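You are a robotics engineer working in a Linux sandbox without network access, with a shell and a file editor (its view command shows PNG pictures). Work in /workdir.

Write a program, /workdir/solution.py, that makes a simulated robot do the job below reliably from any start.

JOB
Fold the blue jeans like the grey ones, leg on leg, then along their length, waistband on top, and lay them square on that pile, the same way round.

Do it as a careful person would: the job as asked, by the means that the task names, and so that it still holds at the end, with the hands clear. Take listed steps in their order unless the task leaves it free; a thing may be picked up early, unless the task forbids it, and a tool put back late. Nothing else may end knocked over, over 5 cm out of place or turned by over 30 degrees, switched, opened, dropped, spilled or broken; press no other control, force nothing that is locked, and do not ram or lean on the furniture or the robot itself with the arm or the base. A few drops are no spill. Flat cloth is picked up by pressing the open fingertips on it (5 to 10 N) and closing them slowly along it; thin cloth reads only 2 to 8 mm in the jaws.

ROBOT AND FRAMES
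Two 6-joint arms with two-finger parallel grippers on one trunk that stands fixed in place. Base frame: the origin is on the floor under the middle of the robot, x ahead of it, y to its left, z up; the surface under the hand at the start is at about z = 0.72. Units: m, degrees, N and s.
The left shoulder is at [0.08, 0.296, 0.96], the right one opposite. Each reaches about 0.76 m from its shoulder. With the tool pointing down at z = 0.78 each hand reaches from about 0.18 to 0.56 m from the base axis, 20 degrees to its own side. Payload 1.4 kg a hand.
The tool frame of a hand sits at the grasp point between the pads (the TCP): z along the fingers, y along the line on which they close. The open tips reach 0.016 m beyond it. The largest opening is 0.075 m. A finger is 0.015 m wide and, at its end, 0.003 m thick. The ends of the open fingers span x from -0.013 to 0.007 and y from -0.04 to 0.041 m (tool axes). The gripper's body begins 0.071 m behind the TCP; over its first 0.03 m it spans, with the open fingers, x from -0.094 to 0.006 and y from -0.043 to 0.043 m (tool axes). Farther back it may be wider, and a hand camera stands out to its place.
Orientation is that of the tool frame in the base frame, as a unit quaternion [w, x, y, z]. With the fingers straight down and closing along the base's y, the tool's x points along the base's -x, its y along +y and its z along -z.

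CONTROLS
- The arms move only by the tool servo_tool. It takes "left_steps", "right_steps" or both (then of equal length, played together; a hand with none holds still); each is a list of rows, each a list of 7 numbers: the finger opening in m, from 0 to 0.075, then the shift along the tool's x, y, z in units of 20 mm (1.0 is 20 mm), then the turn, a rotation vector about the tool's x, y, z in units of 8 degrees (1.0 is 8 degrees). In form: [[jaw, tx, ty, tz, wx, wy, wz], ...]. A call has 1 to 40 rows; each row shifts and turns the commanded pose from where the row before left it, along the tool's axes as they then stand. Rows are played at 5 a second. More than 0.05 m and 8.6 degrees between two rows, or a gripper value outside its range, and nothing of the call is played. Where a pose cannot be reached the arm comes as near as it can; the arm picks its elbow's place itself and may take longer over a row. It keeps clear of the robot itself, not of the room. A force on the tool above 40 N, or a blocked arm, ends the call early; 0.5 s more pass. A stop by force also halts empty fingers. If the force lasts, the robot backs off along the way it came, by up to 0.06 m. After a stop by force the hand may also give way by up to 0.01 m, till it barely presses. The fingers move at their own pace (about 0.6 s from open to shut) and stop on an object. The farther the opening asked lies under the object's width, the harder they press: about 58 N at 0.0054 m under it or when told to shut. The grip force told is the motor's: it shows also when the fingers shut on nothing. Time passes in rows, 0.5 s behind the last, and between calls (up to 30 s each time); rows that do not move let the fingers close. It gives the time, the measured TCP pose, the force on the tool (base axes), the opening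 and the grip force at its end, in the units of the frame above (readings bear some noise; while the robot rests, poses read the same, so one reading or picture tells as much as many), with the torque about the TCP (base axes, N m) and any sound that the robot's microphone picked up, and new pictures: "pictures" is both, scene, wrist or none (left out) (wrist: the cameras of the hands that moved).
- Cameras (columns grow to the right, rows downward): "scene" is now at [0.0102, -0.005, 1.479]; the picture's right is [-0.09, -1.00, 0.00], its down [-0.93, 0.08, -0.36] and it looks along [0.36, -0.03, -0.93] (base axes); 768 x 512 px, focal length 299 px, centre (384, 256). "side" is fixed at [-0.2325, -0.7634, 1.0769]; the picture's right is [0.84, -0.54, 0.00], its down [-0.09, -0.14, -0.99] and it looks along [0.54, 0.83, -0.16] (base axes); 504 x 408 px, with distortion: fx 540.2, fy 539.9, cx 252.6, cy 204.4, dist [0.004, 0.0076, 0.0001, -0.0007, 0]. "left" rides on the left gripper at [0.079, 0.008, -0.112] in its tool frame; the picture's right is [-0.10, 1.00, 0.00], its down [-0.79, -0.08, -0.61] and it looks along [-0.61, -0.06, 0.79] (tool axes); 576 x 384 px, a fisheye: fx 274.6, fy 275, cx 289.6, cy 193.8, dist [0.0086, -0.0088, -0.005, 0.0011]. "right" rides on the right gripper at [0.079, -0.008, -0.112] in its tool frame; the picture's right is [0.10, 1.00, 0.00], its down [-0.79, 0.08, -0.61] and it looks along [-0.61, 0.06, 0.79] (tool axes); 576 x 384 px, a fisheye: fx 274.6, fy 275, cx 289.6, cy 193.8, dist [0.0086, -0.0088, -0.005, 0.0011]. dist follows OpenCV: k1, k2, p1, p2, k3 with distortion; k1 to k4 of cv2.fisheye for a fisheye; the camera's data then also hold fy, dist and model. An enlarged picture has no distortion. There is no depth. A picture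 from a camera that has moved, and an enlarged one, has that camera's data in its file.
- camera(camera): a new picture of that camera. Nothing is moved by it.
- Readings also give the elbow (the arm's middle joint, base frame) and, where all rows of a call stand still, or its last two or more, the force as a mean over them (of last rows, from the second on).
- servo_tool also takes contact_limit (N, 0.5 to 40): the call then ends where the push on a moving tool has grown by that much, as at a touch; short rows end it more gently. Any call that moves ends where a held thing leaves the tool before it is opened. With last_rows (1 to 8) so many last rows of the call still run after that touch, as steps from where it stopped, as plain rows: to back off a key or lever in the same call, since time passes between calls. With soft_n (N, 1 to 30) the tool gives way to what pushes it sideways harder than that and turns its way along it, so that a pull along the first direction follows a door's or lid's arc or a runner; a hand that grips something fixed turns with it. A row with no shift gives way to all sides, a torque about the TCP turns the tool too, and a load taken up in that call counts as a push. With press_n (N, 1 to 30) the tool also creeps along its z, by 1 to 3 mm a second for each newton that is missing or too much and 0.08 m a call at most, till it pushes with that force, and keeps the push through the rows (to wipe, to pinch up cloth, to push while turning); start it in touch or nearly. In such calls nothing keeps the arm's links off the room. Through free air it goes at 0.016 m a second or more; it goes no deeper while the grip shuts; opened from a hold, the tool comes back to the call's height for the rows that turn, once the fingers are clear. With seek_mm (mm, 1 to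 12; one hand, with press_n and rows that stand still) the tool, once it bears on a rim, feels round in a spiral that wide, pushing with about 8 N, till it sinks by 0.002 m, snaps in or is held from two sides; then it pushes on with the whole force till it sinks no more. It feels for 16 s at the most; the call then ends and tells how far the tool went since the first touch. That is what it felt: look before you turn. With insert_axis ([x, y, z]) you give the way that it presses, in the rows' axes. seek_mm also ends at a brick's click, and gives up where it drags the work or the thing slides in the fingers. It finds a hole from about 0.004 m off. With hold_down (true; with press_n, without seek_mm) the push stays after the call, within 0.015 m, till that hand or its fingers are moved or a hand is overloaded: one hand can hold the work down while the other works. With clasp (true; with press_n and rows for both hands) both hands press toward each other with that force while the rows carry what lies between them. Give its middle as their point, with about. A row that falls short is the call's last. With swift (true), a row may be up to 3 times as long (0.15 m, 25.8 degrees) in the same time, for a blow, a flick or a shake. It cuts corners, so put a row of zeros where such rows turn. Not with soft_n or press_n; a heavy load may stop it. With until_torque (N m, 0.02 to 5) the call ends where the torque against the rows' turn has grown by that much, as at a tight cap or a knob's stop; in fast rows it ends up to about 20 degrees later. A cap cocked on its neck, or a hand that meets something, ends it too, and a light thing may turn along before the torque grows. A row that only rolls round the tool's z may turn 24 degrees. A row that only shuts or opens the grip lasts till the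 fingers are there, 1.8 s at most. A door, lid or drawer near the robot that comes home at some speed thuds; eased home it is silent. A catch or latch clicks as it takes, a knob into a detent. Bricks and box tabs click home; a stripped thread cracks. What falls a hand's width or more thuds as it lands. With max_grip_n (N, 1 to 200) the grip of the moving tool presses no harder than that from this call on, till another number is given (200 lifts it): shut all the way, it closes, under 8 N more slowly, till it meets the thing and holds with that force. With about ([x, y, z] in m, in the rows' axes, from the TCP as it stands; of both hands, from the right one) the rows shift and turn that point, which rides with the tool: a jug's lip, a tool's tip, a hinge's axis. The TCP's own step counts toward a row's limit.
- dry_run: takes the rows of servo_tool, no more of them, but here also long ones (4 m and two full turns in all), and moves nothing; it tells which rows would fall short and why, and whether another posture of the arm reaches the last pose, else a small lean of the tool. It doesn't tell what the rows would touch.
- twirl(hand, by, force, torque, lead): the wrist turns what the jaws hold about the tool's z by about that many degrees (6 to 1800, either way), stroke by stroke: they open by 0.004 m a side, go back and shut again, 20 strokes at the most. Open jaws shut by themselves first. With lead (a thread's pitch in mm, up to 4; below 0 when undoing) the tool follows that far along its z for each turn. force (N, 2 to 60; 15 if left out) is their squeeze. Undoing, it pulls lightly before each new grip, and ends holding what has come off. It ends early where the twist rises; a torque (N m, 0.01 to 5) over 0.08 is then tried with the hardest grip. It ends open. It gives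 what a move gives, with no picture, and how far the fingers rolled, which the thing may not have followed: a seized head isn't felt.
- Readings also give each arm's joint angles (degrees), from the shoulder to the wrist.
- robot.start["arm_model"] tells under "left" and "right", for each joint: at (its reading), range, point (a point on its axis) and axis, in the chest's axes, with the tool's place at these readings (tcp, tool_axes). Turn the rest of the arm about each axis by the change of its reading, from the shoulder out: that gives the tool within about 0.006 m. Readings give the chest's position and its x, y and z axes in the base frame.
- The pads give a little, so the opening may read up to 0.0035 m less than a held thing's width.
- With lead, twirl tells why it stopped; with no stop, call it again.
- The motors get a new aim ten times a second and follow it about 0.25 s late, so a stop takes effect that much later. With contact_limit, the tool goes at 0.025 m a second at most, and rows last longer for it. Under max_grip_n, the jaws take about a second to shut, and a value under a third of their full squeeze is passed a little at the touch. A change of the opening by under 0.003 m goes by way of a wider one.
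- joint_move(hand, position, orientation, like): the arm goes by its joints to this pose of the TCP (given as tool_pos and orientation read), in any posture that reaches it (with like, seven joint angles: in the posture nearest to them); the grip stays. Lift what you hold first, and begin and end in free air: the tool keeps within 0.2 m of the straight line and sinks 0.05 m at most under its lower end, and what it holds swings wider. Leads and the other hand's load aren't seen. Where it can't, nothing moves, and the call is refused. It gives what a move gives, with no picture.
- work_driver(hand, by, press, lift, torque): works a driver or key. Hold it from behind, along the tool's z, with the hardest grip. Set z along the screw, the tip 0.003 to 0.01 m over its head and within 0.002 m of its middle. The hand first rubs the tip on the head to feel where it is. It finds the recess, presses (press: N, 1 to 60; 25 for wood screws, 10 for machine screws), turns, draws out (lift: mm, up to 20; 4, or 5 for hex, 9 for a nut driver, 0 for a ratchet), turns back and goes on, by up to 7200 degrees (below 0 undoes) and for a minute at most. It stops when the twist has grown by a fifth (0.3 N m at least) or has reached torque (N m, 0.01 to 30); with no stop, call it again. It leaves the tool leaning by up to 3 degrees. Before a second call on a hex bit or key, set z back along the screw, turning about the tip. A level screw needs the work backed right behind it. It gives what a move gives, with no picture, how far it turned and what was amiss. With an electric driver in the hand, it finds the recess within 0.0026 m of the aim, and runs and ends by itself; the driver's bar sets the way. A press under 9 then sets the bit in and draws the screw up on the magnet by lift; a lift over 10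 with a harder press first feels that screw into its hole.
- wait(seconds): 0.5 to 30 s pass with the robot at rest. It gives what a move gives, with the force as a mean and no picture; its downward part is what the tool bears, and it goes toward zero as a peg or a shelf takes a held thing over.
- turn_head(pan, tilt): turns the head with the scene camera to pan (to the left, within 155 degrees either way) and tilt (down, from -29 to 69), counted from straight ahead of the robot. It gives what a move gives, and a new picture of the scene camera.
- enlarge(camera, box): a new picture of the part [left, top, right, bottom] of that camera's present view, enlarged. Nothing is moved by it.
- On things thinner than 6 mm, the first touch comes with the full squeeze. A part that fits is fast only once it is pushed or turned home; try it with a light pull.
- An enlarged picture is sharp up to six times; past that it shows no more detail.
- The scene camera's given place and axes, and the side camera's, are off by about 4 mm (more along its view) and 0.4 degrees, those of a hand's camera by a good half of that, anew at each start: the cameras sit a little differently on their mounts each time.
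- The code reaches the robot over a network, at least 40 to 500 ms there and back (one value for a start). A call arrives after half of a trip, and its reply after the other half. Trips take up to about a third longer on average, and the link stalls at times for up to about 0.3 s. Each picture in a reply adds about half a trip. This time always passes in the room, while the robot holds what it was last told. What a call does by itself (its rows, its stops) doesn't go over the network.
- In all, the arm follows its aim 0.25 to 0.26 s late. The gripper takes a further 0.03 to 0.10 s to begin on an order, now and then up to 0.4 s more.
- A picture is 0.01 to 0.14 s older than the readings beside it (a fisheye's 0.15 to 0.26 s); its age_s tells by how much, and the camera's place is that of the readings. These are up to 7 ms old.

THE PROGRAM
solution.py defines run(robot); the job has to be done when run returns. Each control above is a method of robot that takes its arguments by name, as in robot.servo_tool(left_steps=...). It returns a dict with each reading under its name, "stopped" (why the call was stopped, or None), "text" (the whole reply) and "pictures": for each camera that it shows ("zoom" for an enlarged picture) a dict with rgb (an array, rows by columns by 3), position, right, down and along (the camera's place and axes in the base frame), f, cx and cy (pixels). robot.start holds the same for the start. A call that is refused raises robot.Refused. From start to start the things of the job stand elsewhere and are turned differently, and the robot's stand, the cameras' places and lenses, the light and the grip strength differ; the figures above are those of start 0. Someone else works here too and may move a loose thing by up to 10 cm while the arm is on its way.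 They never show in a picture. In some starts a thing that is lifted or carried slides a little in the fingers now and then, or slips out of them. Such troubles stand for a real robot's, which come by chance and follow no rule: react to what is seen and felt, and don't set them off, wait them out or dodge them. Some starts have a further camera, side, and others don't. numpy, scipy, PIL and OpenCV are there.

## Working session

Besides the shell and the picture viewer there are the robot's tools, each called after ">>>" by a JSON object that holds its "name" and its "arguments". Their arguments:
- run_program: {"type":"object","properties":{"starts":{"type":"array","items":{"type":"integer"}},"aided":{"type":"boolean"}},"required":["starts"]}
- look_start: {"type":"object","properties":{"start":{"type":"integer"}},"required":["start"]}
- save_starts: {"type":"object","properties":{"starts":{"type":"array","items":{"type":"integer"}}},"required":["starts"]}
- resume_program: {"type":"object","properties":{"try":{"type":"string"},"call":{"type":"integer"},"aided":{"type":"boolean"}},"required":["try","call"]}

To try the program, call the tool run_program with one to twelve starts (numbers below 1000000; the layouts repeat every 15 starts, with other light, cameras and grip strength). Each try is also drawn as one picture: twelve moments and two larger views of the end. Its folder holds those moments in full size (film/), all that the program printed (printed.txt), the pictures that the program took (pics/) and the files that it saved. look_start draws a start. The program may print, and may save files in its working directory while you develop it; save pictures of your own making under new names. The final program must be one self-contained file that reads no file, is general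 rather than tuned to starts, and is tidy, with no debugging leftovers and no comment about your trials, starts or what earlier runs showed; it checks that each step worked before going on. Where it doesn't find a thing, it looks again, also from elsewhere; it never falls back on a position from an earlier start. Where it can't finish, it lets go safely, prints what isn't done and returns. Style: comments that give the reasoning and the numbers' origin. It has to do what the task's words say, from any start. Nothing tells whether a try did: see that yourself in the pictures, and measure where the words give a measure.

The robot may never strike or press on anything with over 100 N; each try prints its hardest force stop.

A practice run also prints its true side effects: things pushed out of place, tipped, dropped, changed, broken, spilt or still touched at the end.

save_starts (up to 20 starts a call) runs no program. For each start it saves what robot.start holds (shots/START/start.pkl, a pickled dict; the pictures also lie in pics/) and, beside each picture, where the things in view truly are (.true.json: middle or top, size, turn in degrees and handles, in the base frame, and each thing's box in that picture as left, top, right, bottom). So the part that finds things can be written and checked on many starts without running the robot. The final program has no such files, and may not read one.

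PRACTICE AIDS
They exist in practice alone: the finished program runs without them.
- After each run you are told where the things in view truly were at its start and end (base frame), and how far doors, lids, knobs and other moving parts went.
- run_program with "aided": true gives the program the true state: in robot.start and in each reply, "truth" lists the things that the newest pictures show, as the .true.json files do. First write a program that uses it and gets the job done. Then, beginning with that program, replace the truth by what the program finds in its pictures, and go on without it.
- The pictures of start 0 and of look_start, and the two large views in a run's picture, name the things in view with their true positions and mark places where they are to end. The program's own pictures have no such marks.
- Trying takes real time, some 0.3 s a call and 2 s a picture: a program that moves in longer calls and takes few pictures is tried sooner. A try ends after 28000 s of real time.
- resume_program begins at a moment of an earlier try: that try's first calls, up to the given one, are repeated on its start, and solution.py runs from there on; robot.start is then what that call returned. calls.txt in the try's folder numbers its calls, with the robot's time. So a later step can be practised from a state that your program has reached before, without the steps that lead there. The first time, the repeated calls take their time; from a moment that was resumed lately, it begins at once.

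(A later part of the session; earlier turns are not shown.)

View /workdir/pics/m.png

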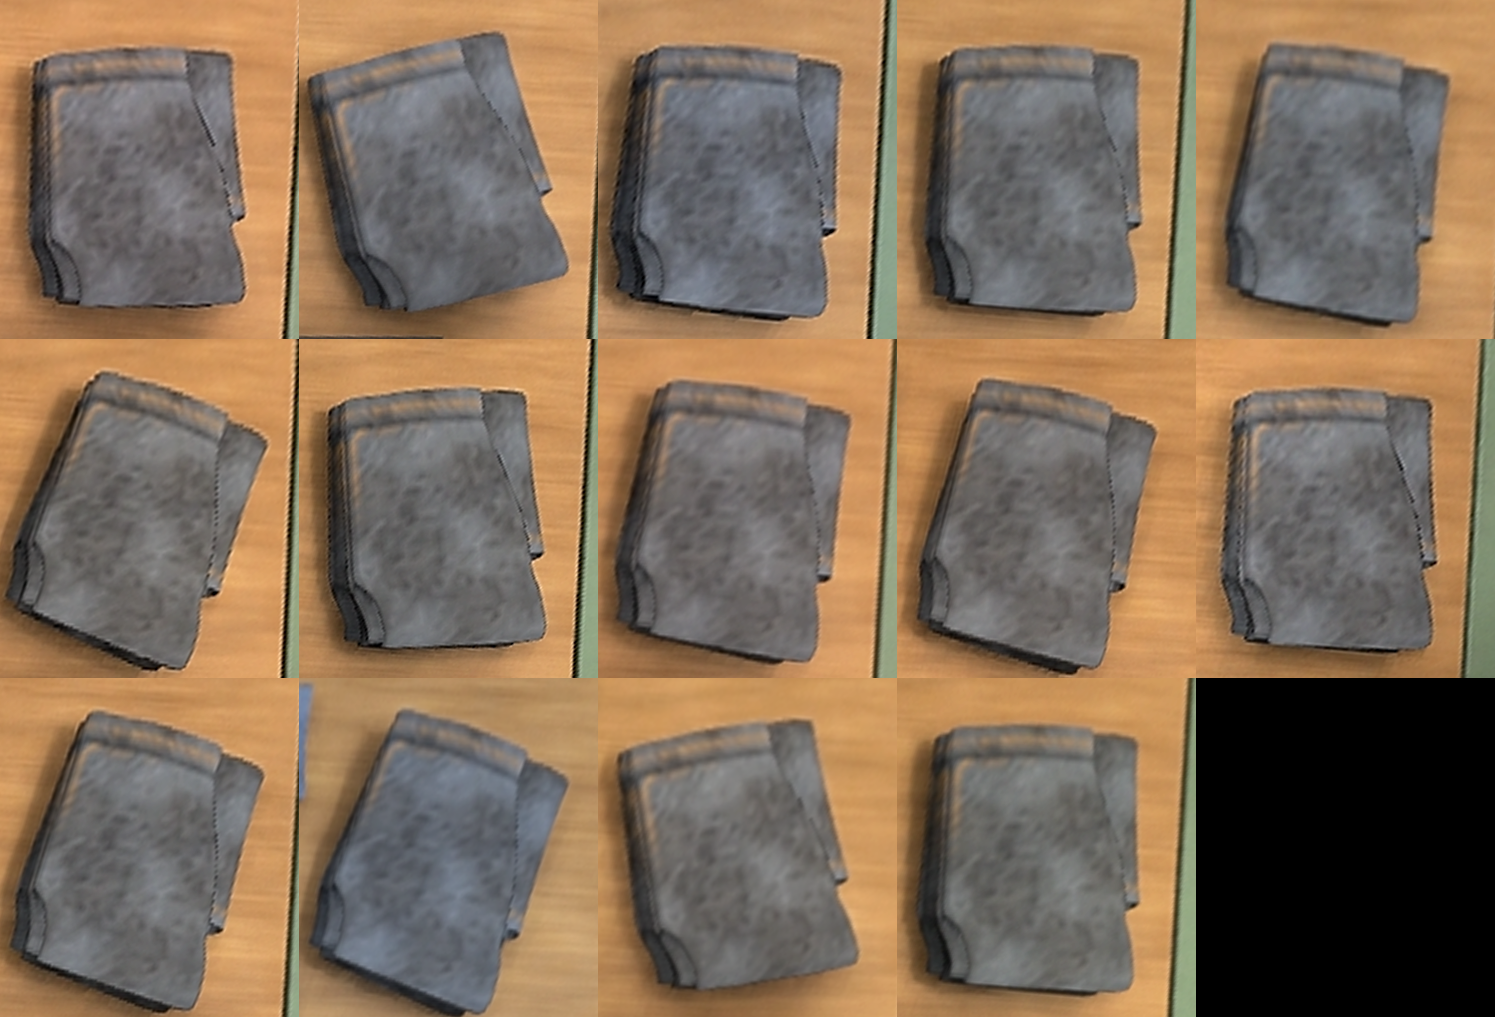

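```bash
cd /workdir/dev; cat > ov.py <<'E'
import sys,glob
from PIL import Image,ImageDraw
R=sys.argv[1]; rows=[]
for s in sys.argv[2:]:
    fs=sorted(glob.glob(f'/workdir/runs/{R}_start{s}/pics/*.png'))
    sc=[f for f in fs if f.endswith('scene.png')]; rt=[f for f in fs if f.endswith('right.png')]
    ims=[Image.open(f).convert('RGB').crop((300,20,768,372)).resize((384,289)) for f in sc[-4:-1]]+[Image.open(rt[-2]).convert('RGB').resize((433,289))]
    row=Image.new('RGB',(384*3+433,289)); x=0
    for im in ims: row.paste(im,(x,0)); x+=im.size[0]
    ImageDraw.Draw(row).text((4,4),s,fill='yellow'); rows.append(row)
W=Image.new('RGB',(rows[0].size[0],289*len(rows)))
for i,r in enumerate(rows): W.paste(r,(0,289*i))
W.save('/workdir/pics/m.png')
E
python3 ov.py 024 4 7 8 9
```

```text
(no output)
```

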